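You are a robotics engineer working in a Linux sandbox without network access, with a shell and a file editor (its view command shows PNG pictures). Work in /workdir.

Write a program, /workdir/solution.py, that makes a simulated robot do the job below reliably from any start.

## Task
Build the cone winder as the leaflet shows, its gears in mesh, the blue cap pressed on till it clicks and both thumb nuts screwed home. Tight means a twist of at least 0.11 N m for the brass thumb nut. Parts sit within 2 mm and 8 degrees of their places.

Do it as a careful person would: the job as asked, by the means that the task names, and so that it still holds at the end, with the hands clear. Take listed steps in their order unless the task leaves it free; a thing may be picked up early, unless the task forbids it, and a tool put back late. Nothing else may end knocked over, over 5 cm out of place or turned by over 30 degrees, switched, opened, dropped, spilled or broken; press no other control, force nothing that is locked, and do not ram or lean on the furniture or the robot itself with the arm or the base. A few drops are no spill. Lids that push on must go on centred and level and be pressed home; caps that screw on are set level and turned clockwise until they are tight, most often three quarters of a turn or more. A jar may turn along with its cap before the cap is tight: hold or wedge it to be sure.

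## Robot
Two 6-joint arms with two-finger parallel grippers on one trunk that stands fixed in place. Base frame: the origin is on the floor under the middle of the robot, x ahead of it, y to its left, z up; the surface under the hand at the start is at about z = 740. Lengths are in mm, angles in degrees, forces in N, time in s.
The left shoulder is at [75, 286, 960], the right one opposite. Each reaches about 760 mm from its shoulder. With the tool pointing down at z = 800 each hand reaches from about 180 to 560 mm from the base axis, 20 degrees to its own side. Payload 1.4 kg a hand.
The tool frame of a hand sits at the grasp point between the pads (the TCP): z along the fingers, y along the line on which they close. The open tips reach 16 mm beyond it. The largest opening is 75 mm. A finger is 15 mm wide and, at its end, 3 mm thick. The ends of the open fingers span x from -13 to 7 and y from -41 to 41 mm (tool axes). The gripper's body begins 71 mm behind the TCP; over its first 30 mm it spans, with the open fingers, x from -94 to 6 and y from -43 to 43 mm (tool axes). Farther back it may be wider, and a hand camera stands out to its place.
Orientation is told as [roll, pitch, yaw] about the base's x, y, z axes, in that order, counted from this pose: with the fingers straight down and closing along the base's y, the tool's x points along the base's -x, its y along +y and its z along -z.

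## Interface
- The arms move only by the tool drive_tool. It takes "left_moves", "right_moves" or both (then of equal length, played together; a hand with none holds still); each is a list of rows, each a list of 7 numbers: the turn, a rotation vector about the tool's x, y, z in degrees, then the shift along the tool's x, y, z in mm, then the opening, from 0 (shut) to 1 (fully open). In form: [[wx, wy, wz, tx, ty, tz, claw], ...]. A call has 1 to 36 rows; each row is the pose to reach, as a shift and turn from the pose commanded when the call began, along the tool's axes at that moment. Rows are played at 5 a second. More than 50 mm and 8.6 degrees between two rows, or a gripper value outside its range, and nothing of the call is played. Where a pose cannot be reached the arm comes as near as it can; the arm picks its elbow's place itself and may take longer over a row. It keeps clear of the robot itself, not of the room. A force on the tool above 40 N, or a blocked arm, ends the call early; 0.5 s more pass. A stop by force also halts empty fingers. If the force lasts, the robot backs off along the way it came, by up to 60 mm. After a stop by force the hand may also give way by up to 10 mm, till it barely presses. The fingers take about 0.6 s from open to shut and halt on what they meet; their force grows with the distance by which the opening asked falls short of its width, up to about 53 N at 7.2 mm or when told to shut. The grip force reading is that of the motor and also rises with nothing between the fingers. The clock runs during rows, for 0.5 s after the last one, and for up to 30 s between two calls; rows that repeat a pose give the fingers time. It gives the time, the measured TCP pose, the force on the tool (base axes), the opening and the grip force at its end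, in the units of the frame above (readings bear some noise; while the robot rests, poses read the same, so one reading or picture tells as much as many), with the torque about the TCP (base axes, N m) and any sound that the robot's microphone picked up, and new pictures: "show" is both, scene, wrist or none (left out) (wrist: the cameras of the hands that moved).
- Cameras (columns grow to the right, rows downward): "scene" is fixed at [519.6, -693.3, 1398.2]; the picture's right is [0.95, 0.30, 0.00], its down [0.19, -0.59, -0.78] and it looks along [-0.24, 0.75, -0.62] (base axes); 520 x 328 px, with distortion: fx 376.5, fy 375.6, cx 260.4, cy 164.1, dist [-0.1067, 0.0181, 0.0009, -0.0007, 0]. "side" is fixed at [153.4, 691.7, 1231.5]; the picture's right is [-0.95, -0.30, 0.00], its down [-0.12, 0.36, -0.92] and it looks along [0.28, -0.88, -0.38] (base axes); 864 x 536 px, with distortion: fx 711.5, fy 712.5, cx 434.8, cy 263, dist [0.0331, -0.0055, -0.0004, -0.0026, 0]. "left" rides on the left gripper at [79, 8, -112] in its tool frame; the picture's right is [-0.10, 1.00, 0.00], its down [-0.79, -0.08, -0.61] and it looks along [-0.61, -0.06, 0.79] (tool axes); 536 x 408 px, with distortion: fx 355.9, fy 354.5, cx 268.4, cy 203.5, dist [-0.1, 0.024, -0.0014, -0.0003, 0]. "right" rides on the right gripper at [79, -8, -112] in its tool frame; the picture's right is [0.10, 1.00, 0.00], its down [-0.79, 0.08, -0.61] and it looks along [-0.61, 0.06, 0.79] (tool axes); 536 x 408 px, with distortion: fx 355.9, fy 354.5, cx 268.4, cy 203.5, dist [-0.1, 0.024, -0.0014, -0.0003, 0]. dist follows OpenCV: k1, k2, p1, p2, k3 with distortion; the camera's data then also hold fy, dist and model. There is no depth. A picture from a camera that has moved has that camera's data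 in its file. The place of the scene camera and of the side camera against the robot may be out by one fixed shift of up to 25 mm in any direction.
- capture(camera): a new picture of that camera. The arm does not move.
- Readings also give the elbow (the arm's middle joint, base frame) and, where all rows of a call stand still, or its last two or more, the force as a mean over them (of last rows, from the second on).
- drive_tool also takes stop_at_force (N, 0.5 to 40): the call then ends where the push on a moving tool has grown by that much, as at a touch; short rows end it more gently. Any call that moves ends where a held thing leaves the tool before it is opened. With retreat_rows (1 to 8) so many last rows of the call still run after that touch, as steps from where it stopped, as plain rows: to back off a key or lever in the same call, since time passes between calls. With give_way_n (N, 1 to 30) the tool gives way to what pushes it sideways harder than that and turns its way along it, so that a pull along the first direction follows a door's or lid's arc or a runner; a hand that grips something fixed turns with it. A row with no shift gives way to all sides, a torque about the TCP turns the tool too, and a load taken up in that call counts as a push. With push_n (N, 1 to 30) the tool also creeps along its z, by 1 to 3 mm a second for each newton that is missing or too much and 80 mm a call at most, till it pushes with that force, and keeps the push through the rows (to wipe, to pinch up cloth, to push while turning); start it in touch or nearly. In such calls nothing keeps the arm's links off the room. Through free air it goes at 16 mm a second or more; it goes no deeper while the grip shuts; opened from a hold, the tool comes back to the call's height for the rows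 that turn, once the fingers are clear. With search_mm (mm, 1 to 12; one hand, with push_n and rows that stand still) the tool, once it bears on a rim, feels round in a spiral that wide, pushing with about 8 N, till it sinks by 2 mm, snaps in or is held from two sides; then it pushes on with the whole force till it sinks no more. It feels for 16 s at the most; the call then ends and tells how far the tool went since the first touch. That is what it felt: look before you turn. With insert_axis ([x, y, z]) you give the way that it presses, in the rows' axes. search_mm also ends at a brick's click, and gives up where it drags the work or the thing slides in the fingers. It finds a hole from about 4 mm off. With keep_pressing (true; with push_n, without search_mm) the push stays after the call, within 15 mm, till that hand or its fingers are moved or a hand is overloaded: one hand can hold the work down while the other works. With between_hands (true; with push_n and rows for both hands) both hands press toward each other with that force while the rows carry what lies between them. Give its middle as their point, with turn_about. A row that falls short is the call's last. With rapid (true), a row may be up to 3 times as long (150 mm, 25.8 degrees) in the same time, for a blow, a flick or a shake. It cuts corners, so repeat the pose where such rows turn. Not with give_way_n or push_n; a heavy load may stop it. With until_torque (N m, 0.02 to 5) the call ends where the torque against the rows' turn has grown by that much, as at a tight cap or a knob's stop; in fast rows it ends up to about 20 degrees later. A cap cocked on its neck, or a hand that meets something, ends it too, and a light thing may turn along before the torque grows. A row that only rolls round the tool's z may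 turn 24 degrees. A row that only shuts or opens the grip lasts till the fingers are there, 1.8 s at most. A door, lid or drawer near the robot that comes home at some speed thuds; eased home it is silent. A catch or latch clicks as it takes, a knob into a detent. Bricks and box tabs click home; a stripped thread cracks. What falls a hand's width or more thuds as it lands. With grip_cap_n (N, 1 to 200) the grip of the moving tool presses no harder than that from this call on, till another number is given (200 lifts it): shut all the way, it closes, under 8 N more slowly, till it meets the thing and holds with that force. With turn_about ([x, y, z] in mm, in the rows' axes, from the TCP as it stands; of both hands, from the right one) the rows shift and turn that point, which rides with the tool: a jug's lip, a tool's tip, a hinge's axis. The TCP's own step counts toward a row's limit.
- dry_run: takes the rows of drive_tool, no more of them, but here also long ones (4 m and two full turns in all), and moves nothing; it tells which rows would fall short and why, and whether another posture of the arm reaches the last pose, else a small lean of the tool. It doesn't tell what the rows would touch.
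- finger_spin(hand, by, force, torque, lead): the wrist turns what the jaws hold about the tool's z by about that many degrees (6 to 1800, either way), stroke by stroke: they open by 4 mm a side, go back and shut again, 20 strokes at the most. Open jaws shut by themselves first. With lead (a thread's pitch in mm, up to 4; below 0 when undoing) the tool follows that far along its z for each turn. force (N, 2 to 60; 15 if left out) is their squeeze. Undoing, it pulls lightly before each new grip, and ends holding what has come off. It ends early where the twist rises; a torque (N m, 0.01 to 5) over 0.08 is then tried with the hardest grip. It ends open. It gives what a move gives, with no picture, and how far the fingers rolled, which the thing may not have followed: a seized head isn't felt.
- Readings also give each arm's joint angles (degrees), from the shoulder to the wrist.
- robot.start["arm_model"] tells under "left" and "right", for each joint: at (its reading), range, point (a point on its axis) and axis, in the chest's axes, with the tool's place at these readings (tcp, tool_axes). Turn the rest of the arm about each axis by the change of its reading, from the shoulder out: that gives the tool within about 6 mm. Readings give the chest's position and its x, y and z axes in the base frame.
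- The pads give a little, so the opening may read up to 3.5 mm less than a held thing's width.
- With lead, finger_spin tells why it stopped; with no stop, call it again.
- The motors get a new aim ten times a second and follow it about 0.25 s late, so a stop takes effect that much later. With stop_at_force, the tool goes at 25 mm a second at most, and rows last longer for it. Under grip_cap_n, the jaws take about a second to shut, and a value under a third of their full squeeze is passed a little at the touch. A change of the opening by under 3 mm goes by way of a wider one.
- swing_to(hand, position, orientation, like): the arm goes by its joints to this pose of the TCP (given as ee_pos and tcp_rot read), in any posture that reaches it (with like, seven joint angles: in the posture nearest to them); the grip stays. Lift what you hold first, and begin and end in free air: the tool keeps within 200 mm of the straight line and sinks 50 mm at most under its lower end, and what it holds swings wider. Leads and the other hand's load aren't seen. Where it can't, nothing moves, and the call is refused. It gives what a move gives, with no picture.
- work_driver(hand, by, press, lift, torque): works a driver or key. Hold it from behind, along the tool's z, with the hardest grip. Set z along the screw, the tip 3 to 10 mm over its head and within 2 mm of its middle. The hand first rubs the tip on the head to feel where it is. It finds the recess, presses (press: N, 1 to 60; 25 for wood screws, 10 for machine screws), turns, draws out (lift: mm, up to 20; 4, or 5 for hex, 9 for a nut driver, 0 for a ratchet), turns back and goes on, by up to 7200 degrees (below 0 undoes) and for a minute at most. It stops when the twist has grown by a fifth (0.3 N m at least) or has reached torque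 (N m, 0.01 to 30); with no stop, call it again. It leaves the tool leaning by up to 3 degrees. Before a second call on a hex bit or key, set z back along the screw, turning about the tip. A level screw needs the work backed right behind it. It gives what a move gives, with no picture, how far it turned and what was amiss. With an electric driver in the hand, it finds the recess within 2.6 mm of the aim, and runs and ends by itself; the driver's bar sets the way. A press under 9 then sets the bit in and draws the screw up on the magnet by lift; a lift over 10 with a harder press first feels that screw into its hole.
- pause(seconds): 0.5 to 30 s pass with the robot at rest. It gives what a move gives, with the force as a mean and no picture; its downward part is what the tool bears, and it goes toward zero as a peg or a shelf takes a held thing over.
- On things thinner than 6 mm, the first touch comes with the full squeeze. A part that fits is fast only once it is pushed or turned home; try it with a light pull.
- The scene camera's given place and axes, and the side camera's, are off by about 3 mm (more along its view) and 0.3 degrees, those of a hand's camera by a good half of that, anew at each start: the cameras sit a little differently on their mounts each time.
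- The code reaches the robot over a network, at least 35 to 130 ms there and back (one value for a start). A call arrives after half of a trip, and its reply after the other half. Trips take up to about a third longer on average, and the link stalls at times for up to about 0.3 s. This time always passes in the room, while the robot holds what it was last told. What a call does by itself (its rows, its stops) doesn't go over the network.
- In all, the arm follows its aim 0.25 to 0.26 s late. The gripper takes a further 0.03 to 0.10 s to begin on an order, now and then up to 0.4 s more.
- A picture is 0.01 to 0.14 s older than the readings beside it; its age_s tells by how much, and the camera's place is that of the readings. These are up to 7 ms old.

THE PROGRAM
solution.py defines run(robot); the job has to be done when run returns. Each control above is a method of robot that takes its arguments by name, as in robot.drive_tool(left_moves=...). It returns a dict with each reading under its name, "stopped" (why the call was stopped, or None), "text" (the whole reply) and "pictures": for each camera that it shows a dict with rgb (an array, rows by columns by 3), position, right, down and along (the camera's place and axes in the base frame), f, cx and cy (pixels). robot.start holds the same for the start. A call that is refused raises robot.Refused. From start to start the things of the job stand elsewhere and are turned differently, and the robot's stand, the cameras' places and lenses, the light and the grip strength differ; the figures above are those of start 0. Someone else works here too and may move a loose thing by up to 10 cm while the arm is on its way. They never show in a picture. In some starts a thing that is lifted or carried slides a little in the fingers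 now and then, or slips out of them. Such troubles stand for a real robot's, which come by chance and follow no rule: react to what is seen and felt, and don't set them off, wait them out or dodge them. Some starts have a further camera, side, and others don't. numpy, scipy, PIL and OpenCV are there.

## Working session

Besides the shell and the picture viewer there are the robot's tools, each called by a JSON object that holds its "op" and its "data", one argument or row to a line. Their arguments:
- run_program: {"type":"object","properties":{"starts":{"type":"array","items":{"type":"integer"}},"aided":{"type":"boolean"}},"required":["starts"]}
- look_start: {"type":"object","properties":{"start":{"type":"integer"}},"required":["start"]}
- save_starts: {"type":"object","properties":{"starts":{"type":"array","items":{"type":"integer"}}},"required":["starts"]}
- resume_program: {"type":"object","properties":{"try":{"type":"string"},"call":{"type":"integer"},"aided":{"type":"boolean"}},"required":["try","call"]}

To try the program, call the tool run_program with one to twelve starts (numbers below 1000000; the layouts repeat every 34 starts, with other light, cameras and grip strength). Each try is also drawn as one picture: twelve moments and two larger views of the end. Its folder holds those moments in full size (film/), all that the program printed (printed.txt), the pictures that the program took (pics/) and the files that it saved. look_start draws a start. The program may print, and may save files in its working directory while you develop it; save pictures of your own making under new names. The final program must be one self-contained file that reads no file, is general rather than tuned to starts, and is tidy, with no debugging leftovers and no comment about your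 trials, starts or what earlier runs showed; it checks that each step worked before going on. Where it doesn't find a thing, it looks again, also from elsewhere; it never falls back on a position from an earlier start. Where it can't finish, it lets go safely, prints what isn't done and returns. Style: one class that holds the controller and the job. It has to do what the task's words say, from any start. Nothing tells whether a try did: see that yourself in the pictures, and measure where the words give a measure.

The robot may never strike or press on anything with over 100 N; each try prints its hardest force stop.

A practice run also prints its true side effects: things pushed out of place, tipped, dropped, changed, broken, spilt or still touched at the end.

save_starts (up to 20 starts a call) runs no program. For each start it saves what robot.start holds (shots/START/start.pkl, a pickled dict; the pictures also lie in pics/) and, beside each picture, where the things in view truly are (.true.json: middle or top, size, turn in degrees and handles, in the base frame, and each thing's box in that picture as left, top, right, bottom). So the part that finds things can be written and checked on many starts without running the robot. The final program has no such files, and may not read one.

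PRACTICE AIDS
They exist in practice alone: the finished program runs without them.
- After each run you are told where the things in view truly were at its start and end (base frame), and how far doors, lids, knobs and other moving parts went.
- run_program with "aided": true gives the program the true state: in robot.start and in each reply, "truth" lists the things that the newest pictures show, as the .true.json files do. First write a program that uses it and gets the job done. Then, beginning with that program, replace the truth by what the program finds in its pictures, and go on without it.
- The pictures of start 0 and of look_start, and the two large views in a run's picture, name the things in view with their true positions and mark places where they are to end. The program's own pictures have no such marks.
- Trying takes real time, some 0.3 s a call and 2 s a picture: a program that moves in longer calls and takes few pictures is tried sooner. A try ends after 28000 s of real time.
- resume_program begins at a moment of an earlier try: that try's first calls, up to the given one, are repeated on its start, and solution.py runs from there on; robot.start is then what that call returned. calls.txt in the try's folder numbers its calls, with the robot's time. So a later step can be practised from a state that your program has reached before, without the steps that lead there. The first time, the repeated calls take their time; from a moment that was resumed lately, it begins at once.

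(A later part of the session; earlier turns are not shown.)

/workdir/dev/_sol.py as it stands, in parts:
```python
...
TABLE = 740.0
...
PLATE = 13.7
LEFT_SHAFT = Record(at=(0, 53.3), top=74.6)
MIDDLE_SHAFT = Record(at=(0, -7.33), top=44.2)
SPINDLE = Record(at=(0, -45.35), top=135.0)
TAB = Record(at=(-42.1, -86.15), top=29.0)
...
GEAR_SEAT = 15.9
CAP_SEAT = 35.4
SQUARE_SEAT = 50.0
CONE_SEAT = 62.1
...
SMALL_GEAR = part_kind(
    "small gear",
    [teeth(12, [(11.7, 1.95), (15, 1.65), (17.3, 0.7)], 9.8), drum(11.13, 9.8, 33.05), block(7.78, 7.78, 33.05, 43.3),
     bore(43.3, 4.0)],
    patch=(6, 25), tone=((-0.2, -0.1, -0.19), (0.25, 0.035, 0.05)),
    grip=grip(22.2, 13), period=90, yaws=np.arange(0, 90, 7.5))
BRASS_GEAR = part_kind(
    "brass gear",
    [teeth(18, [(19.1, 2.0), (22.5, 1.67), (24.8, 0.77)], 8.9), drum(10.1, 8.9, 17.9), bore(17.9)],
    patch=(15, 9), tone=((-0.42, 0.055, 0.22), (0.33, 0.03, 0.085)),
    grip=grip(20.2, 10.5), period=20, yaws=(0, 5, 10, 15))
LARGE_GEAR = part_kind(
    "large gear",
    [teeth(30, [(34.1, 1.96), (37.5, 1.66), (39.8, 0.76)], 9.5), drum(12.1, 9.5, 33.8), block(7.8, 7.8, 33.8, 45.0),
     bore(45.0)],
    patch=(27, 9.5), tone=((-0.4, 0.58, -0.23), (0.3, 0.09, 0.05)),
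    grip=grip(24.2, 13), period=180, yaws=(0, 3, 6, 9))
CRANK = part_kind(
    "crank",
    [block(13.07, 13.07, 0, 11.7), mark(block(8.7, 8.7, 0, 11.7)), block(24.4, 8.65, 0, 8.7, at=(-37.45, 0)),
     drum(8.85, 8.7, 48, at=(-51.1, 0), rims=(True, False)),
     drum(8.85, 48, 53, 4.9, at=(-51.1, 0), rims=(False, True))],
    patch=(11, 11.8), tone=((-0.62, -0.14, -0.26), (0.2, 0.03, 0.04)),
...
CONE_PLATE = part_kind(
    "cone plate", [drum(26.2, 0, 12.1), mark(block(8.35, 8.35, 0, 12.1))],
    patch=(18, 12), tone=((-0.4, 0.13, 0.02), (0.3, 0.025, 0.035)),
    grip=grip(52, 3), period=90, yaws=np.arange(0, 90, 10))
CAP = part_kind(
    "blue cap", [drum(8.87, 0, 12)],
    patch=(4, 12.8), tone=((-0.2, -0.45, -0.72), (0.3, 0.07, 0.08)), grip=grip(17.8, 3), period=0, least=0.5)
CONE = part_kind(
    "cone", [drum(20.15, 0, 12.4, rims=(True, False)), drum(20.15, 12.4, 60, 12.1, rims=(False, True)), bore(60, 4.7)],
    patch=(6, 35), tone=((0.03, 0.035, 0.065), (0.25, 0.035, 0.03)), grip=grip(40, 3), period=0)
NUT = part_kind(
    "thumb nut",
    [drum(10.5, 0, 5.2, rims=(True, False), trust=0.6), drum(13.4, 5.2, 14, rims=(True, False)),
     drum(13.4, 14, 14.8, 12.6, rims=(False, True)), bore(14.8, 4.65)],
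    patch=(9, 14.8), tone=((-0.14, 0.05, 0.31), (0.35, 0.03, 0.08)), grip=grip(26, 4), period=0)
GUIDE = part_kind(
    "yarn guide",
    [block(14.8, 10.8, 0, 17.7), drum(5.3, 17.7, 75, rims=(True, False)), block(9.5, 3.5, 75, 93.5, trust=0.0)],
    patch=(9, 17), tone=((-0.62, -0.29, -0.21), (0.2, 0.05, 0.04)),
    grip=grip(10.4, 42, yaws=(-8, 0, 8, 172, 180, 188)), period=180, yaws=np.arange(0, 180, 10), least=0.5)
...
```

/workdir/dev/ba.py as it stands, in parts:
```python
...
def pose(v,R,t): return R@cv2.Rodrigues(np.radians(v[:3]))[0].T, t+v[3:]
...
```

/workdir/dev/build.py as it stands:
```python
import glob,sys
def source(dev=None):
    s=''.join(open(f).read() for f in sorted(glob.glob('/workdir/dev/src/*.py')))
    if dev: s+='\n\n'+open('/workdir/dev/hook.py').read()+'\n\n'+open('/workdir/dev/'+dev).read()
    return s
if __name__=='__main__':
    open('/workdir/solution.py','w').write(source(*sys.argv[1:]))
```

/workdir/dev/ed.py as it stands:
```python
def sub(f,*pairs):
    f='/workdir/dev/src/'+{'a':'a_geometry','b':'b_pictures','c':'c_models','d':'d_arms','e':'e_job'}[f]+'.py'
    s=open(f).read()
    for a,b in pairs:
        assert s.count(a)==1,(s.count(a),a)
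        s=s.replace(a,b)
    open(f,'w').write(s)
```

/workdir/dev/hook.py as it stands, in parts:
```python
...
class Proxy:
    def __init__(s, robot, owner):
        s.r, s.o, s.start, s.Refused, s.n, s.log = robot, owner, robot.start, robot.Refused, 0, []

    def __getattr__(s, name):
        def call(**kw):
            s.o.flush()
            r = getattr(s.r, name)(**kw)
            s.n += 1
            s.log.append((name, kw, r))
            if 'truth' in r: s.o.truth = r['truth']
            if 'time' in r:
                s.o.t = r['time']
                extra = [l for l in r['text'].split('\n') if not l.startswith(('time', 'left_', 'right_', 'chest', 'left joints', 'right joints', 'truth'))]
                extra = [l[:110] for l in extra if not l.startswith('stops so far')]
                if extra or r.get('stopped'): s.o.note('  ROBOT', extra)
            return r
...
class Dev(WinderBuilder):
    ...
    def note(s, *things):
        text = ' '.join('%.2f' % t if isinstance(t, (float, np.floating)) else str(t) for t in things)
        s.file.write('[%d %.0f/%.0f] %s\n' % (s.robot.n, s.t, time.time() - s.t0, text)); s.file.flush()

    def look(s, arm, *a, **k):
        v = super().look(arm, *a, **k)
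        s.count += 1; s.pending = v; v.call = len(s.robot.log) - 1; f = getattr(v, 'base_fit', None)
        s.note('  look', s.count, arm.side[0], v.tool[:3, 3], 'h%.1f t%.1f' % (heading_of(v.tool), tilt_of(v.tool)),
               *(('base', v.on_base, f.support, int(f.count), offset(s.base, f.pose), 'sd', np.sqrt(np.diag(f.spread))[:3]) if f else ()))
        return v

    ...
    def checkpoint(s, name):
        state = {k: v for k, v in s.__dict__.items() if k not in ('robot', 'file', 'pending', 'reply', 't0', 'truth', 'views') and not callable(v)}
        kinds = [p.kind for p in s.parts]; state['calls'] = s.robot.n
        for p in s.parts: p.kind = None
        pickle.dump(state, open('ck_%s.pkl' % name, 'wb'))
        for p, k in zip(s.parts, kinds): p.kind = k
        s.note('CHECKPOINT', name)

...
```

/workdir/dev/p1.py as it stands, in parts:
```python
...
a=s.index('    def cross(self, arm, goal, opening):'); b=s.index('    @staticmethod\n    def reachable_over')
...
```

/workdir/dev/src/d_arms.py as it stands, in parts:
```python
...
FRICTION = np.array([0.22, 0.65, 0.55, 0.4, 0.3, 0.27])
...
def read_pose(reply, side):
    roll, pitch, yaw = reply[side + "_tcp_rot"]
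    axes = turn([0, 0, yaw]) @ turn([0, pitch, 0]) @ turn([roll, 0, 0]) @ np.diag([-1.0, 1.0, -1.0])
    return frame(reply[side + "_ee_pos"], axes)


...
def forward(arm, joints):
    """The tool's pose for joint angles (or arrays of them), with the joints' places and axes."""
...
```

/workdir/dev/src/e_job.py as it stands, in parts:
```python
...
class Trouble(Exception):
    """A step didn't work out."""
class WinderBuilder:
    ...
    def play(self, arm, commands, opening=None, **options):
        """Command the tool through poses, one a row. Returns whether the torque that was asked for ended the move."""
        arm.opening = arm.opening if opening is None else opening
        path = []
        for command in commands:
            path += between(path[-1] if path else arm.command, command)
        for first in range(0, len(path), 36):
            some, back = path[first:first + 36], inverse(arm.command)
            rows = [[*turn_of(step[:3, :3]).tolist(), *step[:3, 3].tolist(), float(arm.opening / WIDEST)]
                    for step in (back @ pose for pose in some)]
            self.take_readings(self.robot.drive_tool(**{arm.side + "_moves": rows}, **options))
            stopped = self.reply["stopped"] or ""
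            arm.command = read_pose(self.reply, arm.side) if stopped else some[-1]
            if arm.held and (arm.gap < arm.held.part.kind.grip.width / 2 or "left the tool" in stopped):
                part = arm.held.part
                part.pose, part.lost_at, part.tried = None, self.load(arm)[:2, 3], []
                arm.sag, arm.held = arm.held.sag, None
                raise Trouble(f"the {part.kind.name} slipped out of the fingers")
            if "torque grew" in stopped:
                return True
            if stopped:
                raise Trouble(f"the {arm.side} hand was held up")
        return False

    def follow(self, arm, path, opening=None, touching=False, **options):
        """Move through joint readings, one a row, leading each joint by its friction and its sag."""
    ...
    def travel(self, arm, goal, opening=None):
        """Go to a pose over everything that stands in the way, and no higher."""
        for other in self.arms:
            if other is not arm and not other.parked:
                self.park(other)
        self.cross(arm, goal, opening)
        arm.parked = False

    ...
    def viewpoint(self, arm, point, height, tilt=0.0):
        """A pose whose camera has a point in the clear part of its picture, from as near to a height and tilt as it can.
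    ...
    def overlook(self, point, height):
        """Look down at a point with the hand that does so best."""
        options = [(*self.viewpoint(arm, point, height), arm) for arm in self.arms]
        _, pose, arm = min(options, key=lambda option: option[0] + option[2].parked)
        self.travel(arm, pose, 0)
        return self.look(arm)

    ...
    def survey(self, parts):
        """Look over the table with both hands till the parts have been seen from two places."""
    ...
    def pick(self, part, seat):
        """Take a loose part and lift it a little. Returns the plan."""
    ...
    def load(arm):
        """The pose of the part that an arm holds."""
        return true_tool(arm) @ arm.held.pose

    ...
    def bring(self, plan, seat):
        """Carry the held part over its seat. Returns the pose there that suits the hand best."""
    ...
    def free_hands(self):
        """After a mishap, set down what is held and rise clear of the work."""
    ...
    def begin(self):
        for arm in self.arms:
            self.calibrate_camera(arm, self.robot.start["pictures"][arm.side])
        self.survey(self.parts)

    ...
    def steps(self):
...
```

```bash
cd /workdir/dev; cat > p3.py <<'E'
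s=open('hook.py').read()
s=s.replace('''            r = getattr(s.r, name)(**kw)
            s.n += 1
''','''            key = [k for k in kw if k.endswith('_moves')]
            if name == 'drive_tool' and s.drop is not None and len(kw[key[0]]) > 4:
                rows = [list(r) for r in kw[key[0]]]; k = int(s.drop * len(rows)); s.drop = None
                rows = rows[:k + 3]; gap = s.o.reply[key[0][:-5] + 'finger_gap']
                for r in rows[k:]: r[6] = min(1, (gap + 10) / 75)
                s.r.drive_tool(**{key[0]: rows}); s.n += 1; s.log.append(('injected', {}, {}))
                r = s.r.drive_tool(**{key[0]: [[0] * 7] * 3}); r['stopped'] = 'left the tool'
                s.o.note('  INJECTED at row', k, r[key[0][:-5] + 'ee_pos'])
            else:
                r = getattr(s.r, name)(**kw)
            s.n += 1
''').replace("robot.Refused, 0, []\n","robot.Refused, 0, []\n        s.drop = None\n")
open('hook.py','w').write(s)
E
python p3.py; cat > x17.py <<'E'
def experiment(w):
    rng = np.random.default_rng(int(os.getcwd().split('start')[-1]))
    w.begin(); w.checkpoint('survey')
    seats = [(SMALL_GEAR, w.seat(SPINDLE, GEAR_SEAT, drop=36)), (BRASS_GEAR, w.seat(MIDDLE_SHAFT, GEAR_SEAT, period=20)), (LARGE_GEAR, w.seat(LEFT_SHAFT, GEAR_SEAT, period=90)),
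             (CRANK, w.seat(LEFT_SHAFT, SQUARE_SEAT, -90, 360)), (CAP, w.seat(MIDDLE_SHAFT, CAP_SEAT)), (CONE_PLATE, w.seat(SPINDLE, SQUARE_SEAT, 0, 90)), (CONE, w.seat(SPINDLE, CONE_SEAT)),
             (NUT, w.seat(LEFT_SHAFT, 70.5)), (NUT, w.seat(SPINDLE, 131)), (GUIDE, w.seat(TAB, PLATE, 90, 180))]
    key = {'small gear': 'small', 'brass gear': 'brass g', 'large gear': 'large', 'crank': 'crank', 'cone plate': 'cone p', 'blue cap': 'blue', 'cone': 'winding', 'thumb nut': 'brass t', 'yarn guide': 'yarn'}
    nuts = [p for p in w.parts if p.kind is NUT]; building = True
    for (name, step), (kind, seat) in zip(w.steps().items(), seats):
        part = nuts.pop() if kind is NUT else w.part(kind)
        fine = False
        try:
            w.note('STEP', name)
            if part.pose is None: w.survey([part])
            if part.pose is None: continue
            plan = w.pick(part, seat)
            w.robot.drop = rng.uniform(.15, .9)
            try: w.bring(plan, seat)
            except Trouble as t: w.note('dropped', t)
            w.robot.drop = None
            w.free_hands()
            if part.lost_at is None: continue
            lost = part.lost_at
            first = w.count + 1
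            w.overlook(np.r_[lost, TABLE], 260); T = list(w.truth)
            w.robot.capture(camera='scene'); T += list(w.truth)
            T = [t for t in T if t['name'].startswith(key[kind.name])]
            others = [p.pose[:2, 3] for p in w.parts if p.kind is kind and p.pose is not None]
            T = [t for t in T if all(np.linalg.norm(t['centre'][:2] - o) > 25 for o in others)]
            if not T: w.note('DROP', kind.name, 'unseen'); building = False; continue
            t = T[0]; c = np.array(t['centre'], float)
            if c[2] > 700:
                w.overlook(c, 170)
                if t['tilt'] > 5:
                    arm = [a for a in w.arms if not a.parked][0]
                    w.travel(arm, w.viewpoint(arm, c, 150, 20)[1], 0); w.look(arm)
            w.note('DROP', kind.name, 'lost', lost, 'at', c, 'rel', c[:2] - w.base[:2, 3], 'tilt', t['tilt'], 'foot', t['foot_top_z'], 'views', first, w.count)
            fine = t['tilt'] < 3 and t['foot_top_z'][0] < 742
            if building and fine and kind not in (NUT, GUIDE): step()
            else:
                building = building and kind is NUT
                if fine: w.survey([part])
        except Trouble as t:
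            w.note('FAILED', t); building = False
            try: w.free_hands()
            except Trouble: pass
    print('end', w.t)
E
python build.py x17.py
```

```text
(no output)
```

{"op": "run_program", "data": {
  "starts": [62],
  "aided": true
}}

```text
start 62: the program ran to its end; ended at 316 s after 202 calls; force stops 0; side effects: none; picture: runs/028_start62/film.png
truly, at the start (base frame, mm): large gear wheel middle [469.0, 163.0, 763.0], turned -63.0 degrees; brass gear wheel middle [565.0, -232.0, 749.0], turned -77.0 degrees; small gear wheel middle [451.0, -228.0, 762.0], turned -103.0 degrees; crank handle middle [352.0, 175.0, 766.0], turned -106.0 degrees; cone plate middle [319.0, -126.0, 746.0], turned -77.0 degrees; winding cone middle [333.0, -264.0, 770.0], turned -100.0 degrees; yarn guide middle [459.0, -302.0, 787.0], turned -114.0 degrees; brass thumb nut middle [260.0, 14.0, 747.0], turned -94.0 degrees; brass thumb nut middle [316.0, -40.0, 747.0], turned -125.0 degrees; blue cap middle [268.0, 94.0, 747.0], turned -115.0 degrees; black peg middle [380.0, 265.0, 761.0], turned -90.0 degrees; black peg middle [420.0, 265.0, 761.0], turned -90.0 degrees; black peg middle [380.0, 305.0, 761.0], turned -90.0 degrees; black peg middle [460.0, 265.0, 761.0], turned -90.0 degrees; black peg middle [420.0, 305.0, 761.0], turned -90.0 degrees; black peg middle [500.0, 265.0, 761.0], turned -90.0 degrees
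truly, at the end (base frame, mm): large gear wheel middle [477.0, 110.0, 770.0], turned -77.0 degrees; brass gear wheel middle [346.0, 25.0, 749.0], turned -104.0 degrees; small gear wheel middle [464.0, -278.0, 754.0], turned 74.0 degrees; crank handle middle [380.0, 157.0, 766.0], turned -116.0 degrees; cone plate middle [364.0, -99.0, 746.0], turned -86.0 degrees; winding cone middle [246.0, -268.0, 757.0], turned 55.0 degrees; yarn guide middle [346.0, -220.0, 753.0], turned -166.0 degrees; brass thumb nut middle [260.0, 14.0, 747.0], turned -94.0 degrees; brass thumb nut middle [316.0, -40.0, 747.0], turned -125.0 degrees; blue cap middle [391.0, 48.0, 747.0], turned -113.0 degrees; black peg middle [380.0, 345.0, 761.0], turned -90.0 degrees; black peg middle [380.0, 305.0, 761.0], turned -90.0 degrees; black peg middle [420.0, 345.0, 761.0], turned -90.0 degrees; black peg middle [380.0, 265.0, 761.0], turned -90.0 degrees; black peg middle [420.0, 305.0, 761.0], turned -90.0 degrees; black peg middle [460.0, 345.0, 761.0], turned -90.0 degrees
end 316.1
```

```bash
cd /workdir/runs; ls | tail -4; grep -E "DROP|FAILED|INJECT|STEP|TROUBLE" 028_start62/log.txt | cut -c1-200
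```

```text
026_start61
027_start53
027_start58
028_start62
[11 45/63] STEP small gear
[21 57/82]   INJECTED at row 6 [468.8, -106.3, 915.7]
[31 70/93] DROP small gear lost [ 476.9 -105.4] at [ 464. -278.  754.] rel [  -8.6 -250.1] tilt 104 foot [730.0, 777.0] views 8 10
[31 70/93] STEP brass gear
[44 86/121]   INJECTED at row 16 [467.5, -40.2, 890.6]
[55 105/134] DROP brass gear lost [473.4 -35.7] at [346.  25. 749.] rel [-126.6   52.9] tilt 180 foot [740.0, 759.0] views 14 16
[55 105/134] STEP large gear
[70 125/167]   INJECTED at row 5 [465.7, 20.1, 865.4]
[80 139/176] DROP large gear lost [475.9  23.8] at [477. 110. 770.] rel [  4.4 137.9] tilt 11 foot [738.0, 802.0] views 21 23
[80 139/176] STEP crank
[90 149/193]   INJECTED at row 3 [424.0, 137.4, 855.0]
[98 159/200] DROP crank lost [425.2  89.5] at [380. 157. 766.] rel [-92.6 184.9] tilt 0 foot [740.0, 793.0] views 27 28
[106 178/223] STEP blue cap
[118 196/252]   INJECTED at row 7 [466.2, -40.8, 840.7]
[127 208/263] DROP blue cap lost [473.3 -36. ] at [391.  48. 747.] rel [-81.6  75.9] tilt 0 foot [740.0, 753.0] views 35 36
[129 210/267] STEP cone plate
[139 221/289]   INJECTED at row 5 [415.8, -101.4, 905.2]
[147 232/299] DROP cone plate lost [426.1 -97.4] at [364. -99. 746.] rel [-108.6  -71.1] tilt 0 foot [740.0, 752.0] views 41 42
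[152 240/310] STEP cone
[163 256/337]   INJECTED at row 6 [431.9, -161.7, 896.1]
[173 270/350] DROP cone lost [ 441.9 -161.5] at [ 271. -223.  757.] rel [-201.6 -195.1] tilt 99 foot [727.0, 787.0] views 48 50
[173 270/350] STEP nut over the crank
[174 273/354] FAILED the right hand didn't get where it was sent
[176 275/357] STEP nut over the cone
[177 278/360] FAILED the right hand didn't get where it was sent
[179 280/362] STEP yarn guide
[192 299/398]   INJECTED at row 28 [418.4, -182.8, 836.9]
[202 316/410] DROP yarn guide lost [ 420.8 -185.2] at [ 346. -220.  753.] rel [-126.6 -192.1] tilt 94 foot [734.0, 771.0] views 55 57
```

```bash
cd /workdir/runs; sed -n '/STEP nut over the crank/,/STEP yarn/p' 028_start62/log.txt | cut -c1-250; cd ../dev; cat > t6.py <<'E'
from lib import *
import sys
L=pickle.load(open('/workdir/runs/%s/log.pkl'%sys.argv[1],'rb'))[1]; h=sys.argv[2]
for i in range(int(sys.argv[3])-1,int(sys.argv[4])):
    n,kw,r=L[i]
    if 'time' in r: print(i+1,n,len(kw.get(h+'_moves',[])),r['time'],r[h+'_ee_pos'],r[h+'_tcp_rot'],r[h+'_joint angles'],r[h+'_force'],[l for l in r['text'].split('\n') if not l.startswith(('time', 'left_', 'right_', 'chest', 'left joints', 'right joints', 'truth'))])
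E
python t6.py 028_start62 right 172 180
```

```text
[173 270/350] STEP nut over the crank
[173 270/351] plan thumb nut left 15.00 -66.00 0.00 0.99
[174 273/354] FAILED the right hand didn't get where it was sent
[176 275/357] STEP nut over the cone
[176 275/358] plan thumb nut right 15.00 -24.00 0.00 0.62
[177 278/360]   ROBOT ['right hand out of reach, approached as far as the arm can: row 1 (row 1: joint 4 at its end (1 is at the shoul']
[177 278/360] FAILED the right hand didn't get where it was sent
[179 280/362]   ROBOT ['right hand out of reach, approached as far as the arm can: row 1 (row 1: joint 4 at its end (1 is at the shoul']
[179 280/362] STEP yarn guide
172 drive_tool 7 269.8 [235.8, -222.1, 841.0] [0.0, -11.8, 20.0] [23.7, -10.3, 0.0, 146.3, 32.2, 90.7, 3.6] [2.1, 0.0, -0.7] ["right hand out of reach, approached as far as the arm can: row 6 (row 6: the arm would meet the robot's body; short by 8.0 mm and 3.0 degrees)"]
174 drive_tool 8 273.2 [309.2, -380.3, 967.0] [-2.6, 6.8, -10.6] [-15.1, 13.4, 0.0, 94.2, 79.1, 93.2, -4.4] [-3.9, 1.2, -1.4] []
175 drive_tool 1 274.2 [309.1, -380.7, 967.1] [-2.6, 6.8, -10.7] [-15.2, 13.4, 0.0, 94.1, 79.1, 93.1, -4.4] [-1.3, 0.7, -0.7] []
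176 drive_tool 3 275.4 [336.9, -367.3, 979.6] [-4.8, 10.7, -11.0] [-10.9, 22.3, 0.0, 80.8, 87.5, 94.8, 0.1] [-4.1, 1.1, -2.5] []
177 drive_tool 12 278.0 [337.1, -367.1, 979.7] [-5.0, 10.6, -11.0] [-10.8, 22.3, 0.0, 80.8, 87.5, 95.0, 0.3] [-2.2, -0.4, -0.3] ['right hand out of reach, approached as far as the arm can: row 1 (row 1: joint 4 at its end (1 is at the shoulder); short by 31.0 mm and 4.0 degrees)']
178 drive_tool 1 279.0 [337.0, -367.1, 979.6] [-5.0, 10.7, -11.0] [-10.8, 22.3, 0.0, 80.8, 87.6, 94.9, 0.2] [-3.0, 0.2, -1.2] []
179 drive_tool 10 279.9 [337.3, -367.8, 979.2] [-5.0, 10.8, -11.1] [-10.9, 22.5, 0.0, 80.7, 87.6, 95.0, 0.2] [-3.0, 0.4, -1.1] ['right hand out of reach, approached as far as the arm can: row 1 (row 1: joint 4 at its end (1 is at the shoulder); short by 38.0 mm and 3.0 degrees)']
180 drive_tool 15 284.5 [450.6, -324.9, 880.3] [0.9, -9.3, 65.9] [-1.6, 30.0, 0.0, 88.3, 58.9, 81.0, -67.4] [2.2, -0.4, 0.8] []
```

View /workdir/runs/028_start62/film.png

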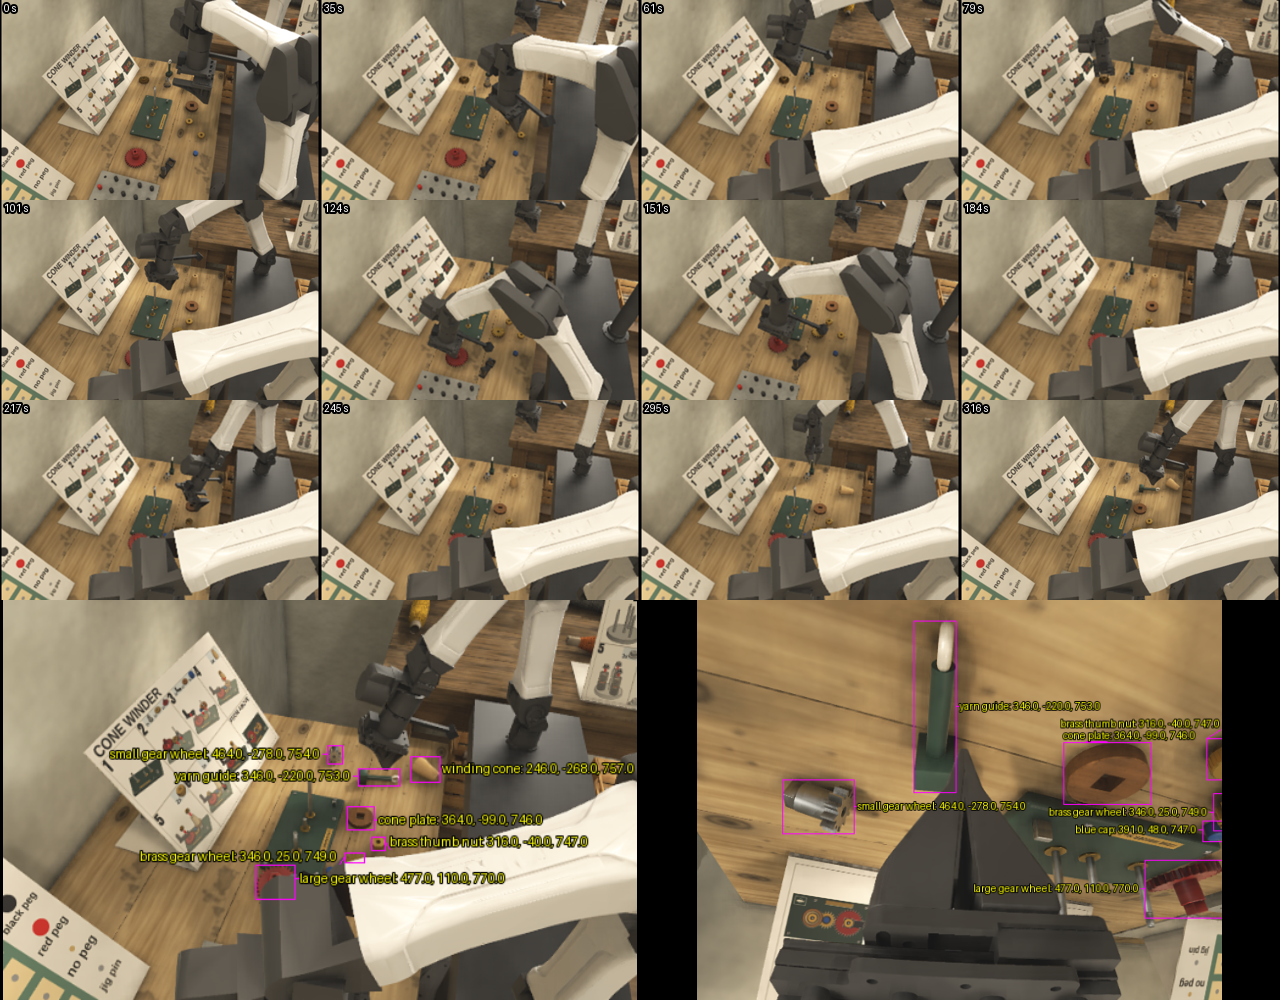

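```bash
cd /workdir/dev; python t6.py 028_start62 right 162 173 | cut -c1-520; grep -h -o "out of reach.*" ../runs/02[2-8]*/log.txt | cut -c1-120 | sort | uniq -c | sort -rn | head; grep -c "out of reach" ../runs/02[2-8]*/log.txt | grep -v ":0"
```

```text
164 drive_tool 13 260.1 [431.9, -161.7, 896.1] [-0.4, -17.7, -0.3] [21.0, 23.3, 0.0, 95.1, 45.3, 96.7, 20.4] [-1.7, -1.3, -1.2] []
165 drive_tool 1 261.1 [432.0, -161.7, 896.1] [-0.4, -17.7, -0.3] [21.0, 23.3, 0.0, 95.1, 45.2, 96.7, 20.4] [-1.3, -1.0, -0.2] []
166 drive_tool 5 262.8 [433.8, -160.5, 932.4] [-0.4, -17.5, -0.1] [21.1, 22.4, 0.0, 87.9, 53.4, 96.7, 20.3] [-1.8, -1.6, -1.8] []
167 drive_tool 7 264.9 [407.8, -163.7, 887.4] [-0.2, 1.4, 19.7] [21.3, 36.2, 0.0, 78.2, 67.0, 90.1, 1.6] [-2.5, -1.1, -0.9] []
170 drive_tool 9 267.8 [268.5, -211.3, 813.5] [0.3, 2.0, 19.9] [22.4, 14.7, 0.0, 129.5, 37.8, 89.6, 2.5] [2.6, 1.2, -0.8] []
172 drive_tool 7 269.8 [235.8, -222.1, 841.0] [0.0, -11.8, 20.0] [23.7, -10.3, 0.0, 146.3, 32.2, 90.7, 3.6] [2.1, 0.0, -0.7] ["right hand out of reach, approached as far as the arm can: row 6 (row 6: the arm would meet the robot's body; short by 8.0 mm and 3.0 degrees)"]
      2 out of reach, approached as far as the arm can: row 1 (row 1: joint 4 at its end (1 is at the shoul']
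      1 out of reach, approached as far as the arm can: row 6 (row 6: the arm would meet the robot's body; "]
      1 out of reach, approached as far as the arm can: row 1 (row 1: the arm can't take that pose from thi"]
../runs/023_start42/log.txt:1
../runs/028_start62/log.txt:3
```

```bash
cd /workdir/dev; cat > p4.py <<'E'
from ed import sub
sub('e',
('''            arm.command = read_pose(self.reply, arm.side) if stopped else some[-1]
''','''            short = "out of reach" in self.reply["text"]
            arm.command = read_pose(self.reply, arm.side) if stopped else some[-1]
            if short and not stopped:
                arm.command = forward(arm, arm.joints + FRICTION * arm.sides + arm.sag)[0]
'''),
('''            if stopped:
                raise Trouble(f"the {arm.side} hand was held up")
''','''            if stopped:
                raise Trouble(f"the {arm.side} hand was held up")
            if short:
                return True
'''),
("Returns whether the torque that was asked for ended the move.","Returns whether a torque or the arm's reach ended the move."),
)
s=open('x17.py').read()
s=s.replace("""    for (name, step), (kind, seat) in zip(w.steps().items(), seats):
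""","""    skip = int(os.getcwd().split('start')[-1]) % 8
    for index, ((name, step), (kind, seat)) in enumerate(zip(w.steps().items(), seats)):
""").replace("""            w.note('STEP', name)
""","""            w.note('STEP', name)
            if index < skip: step(); continue
""")
open('x17.py','w').write(s)
E
python p4.py; python build.py x17.py
```

```text
(no output)
```

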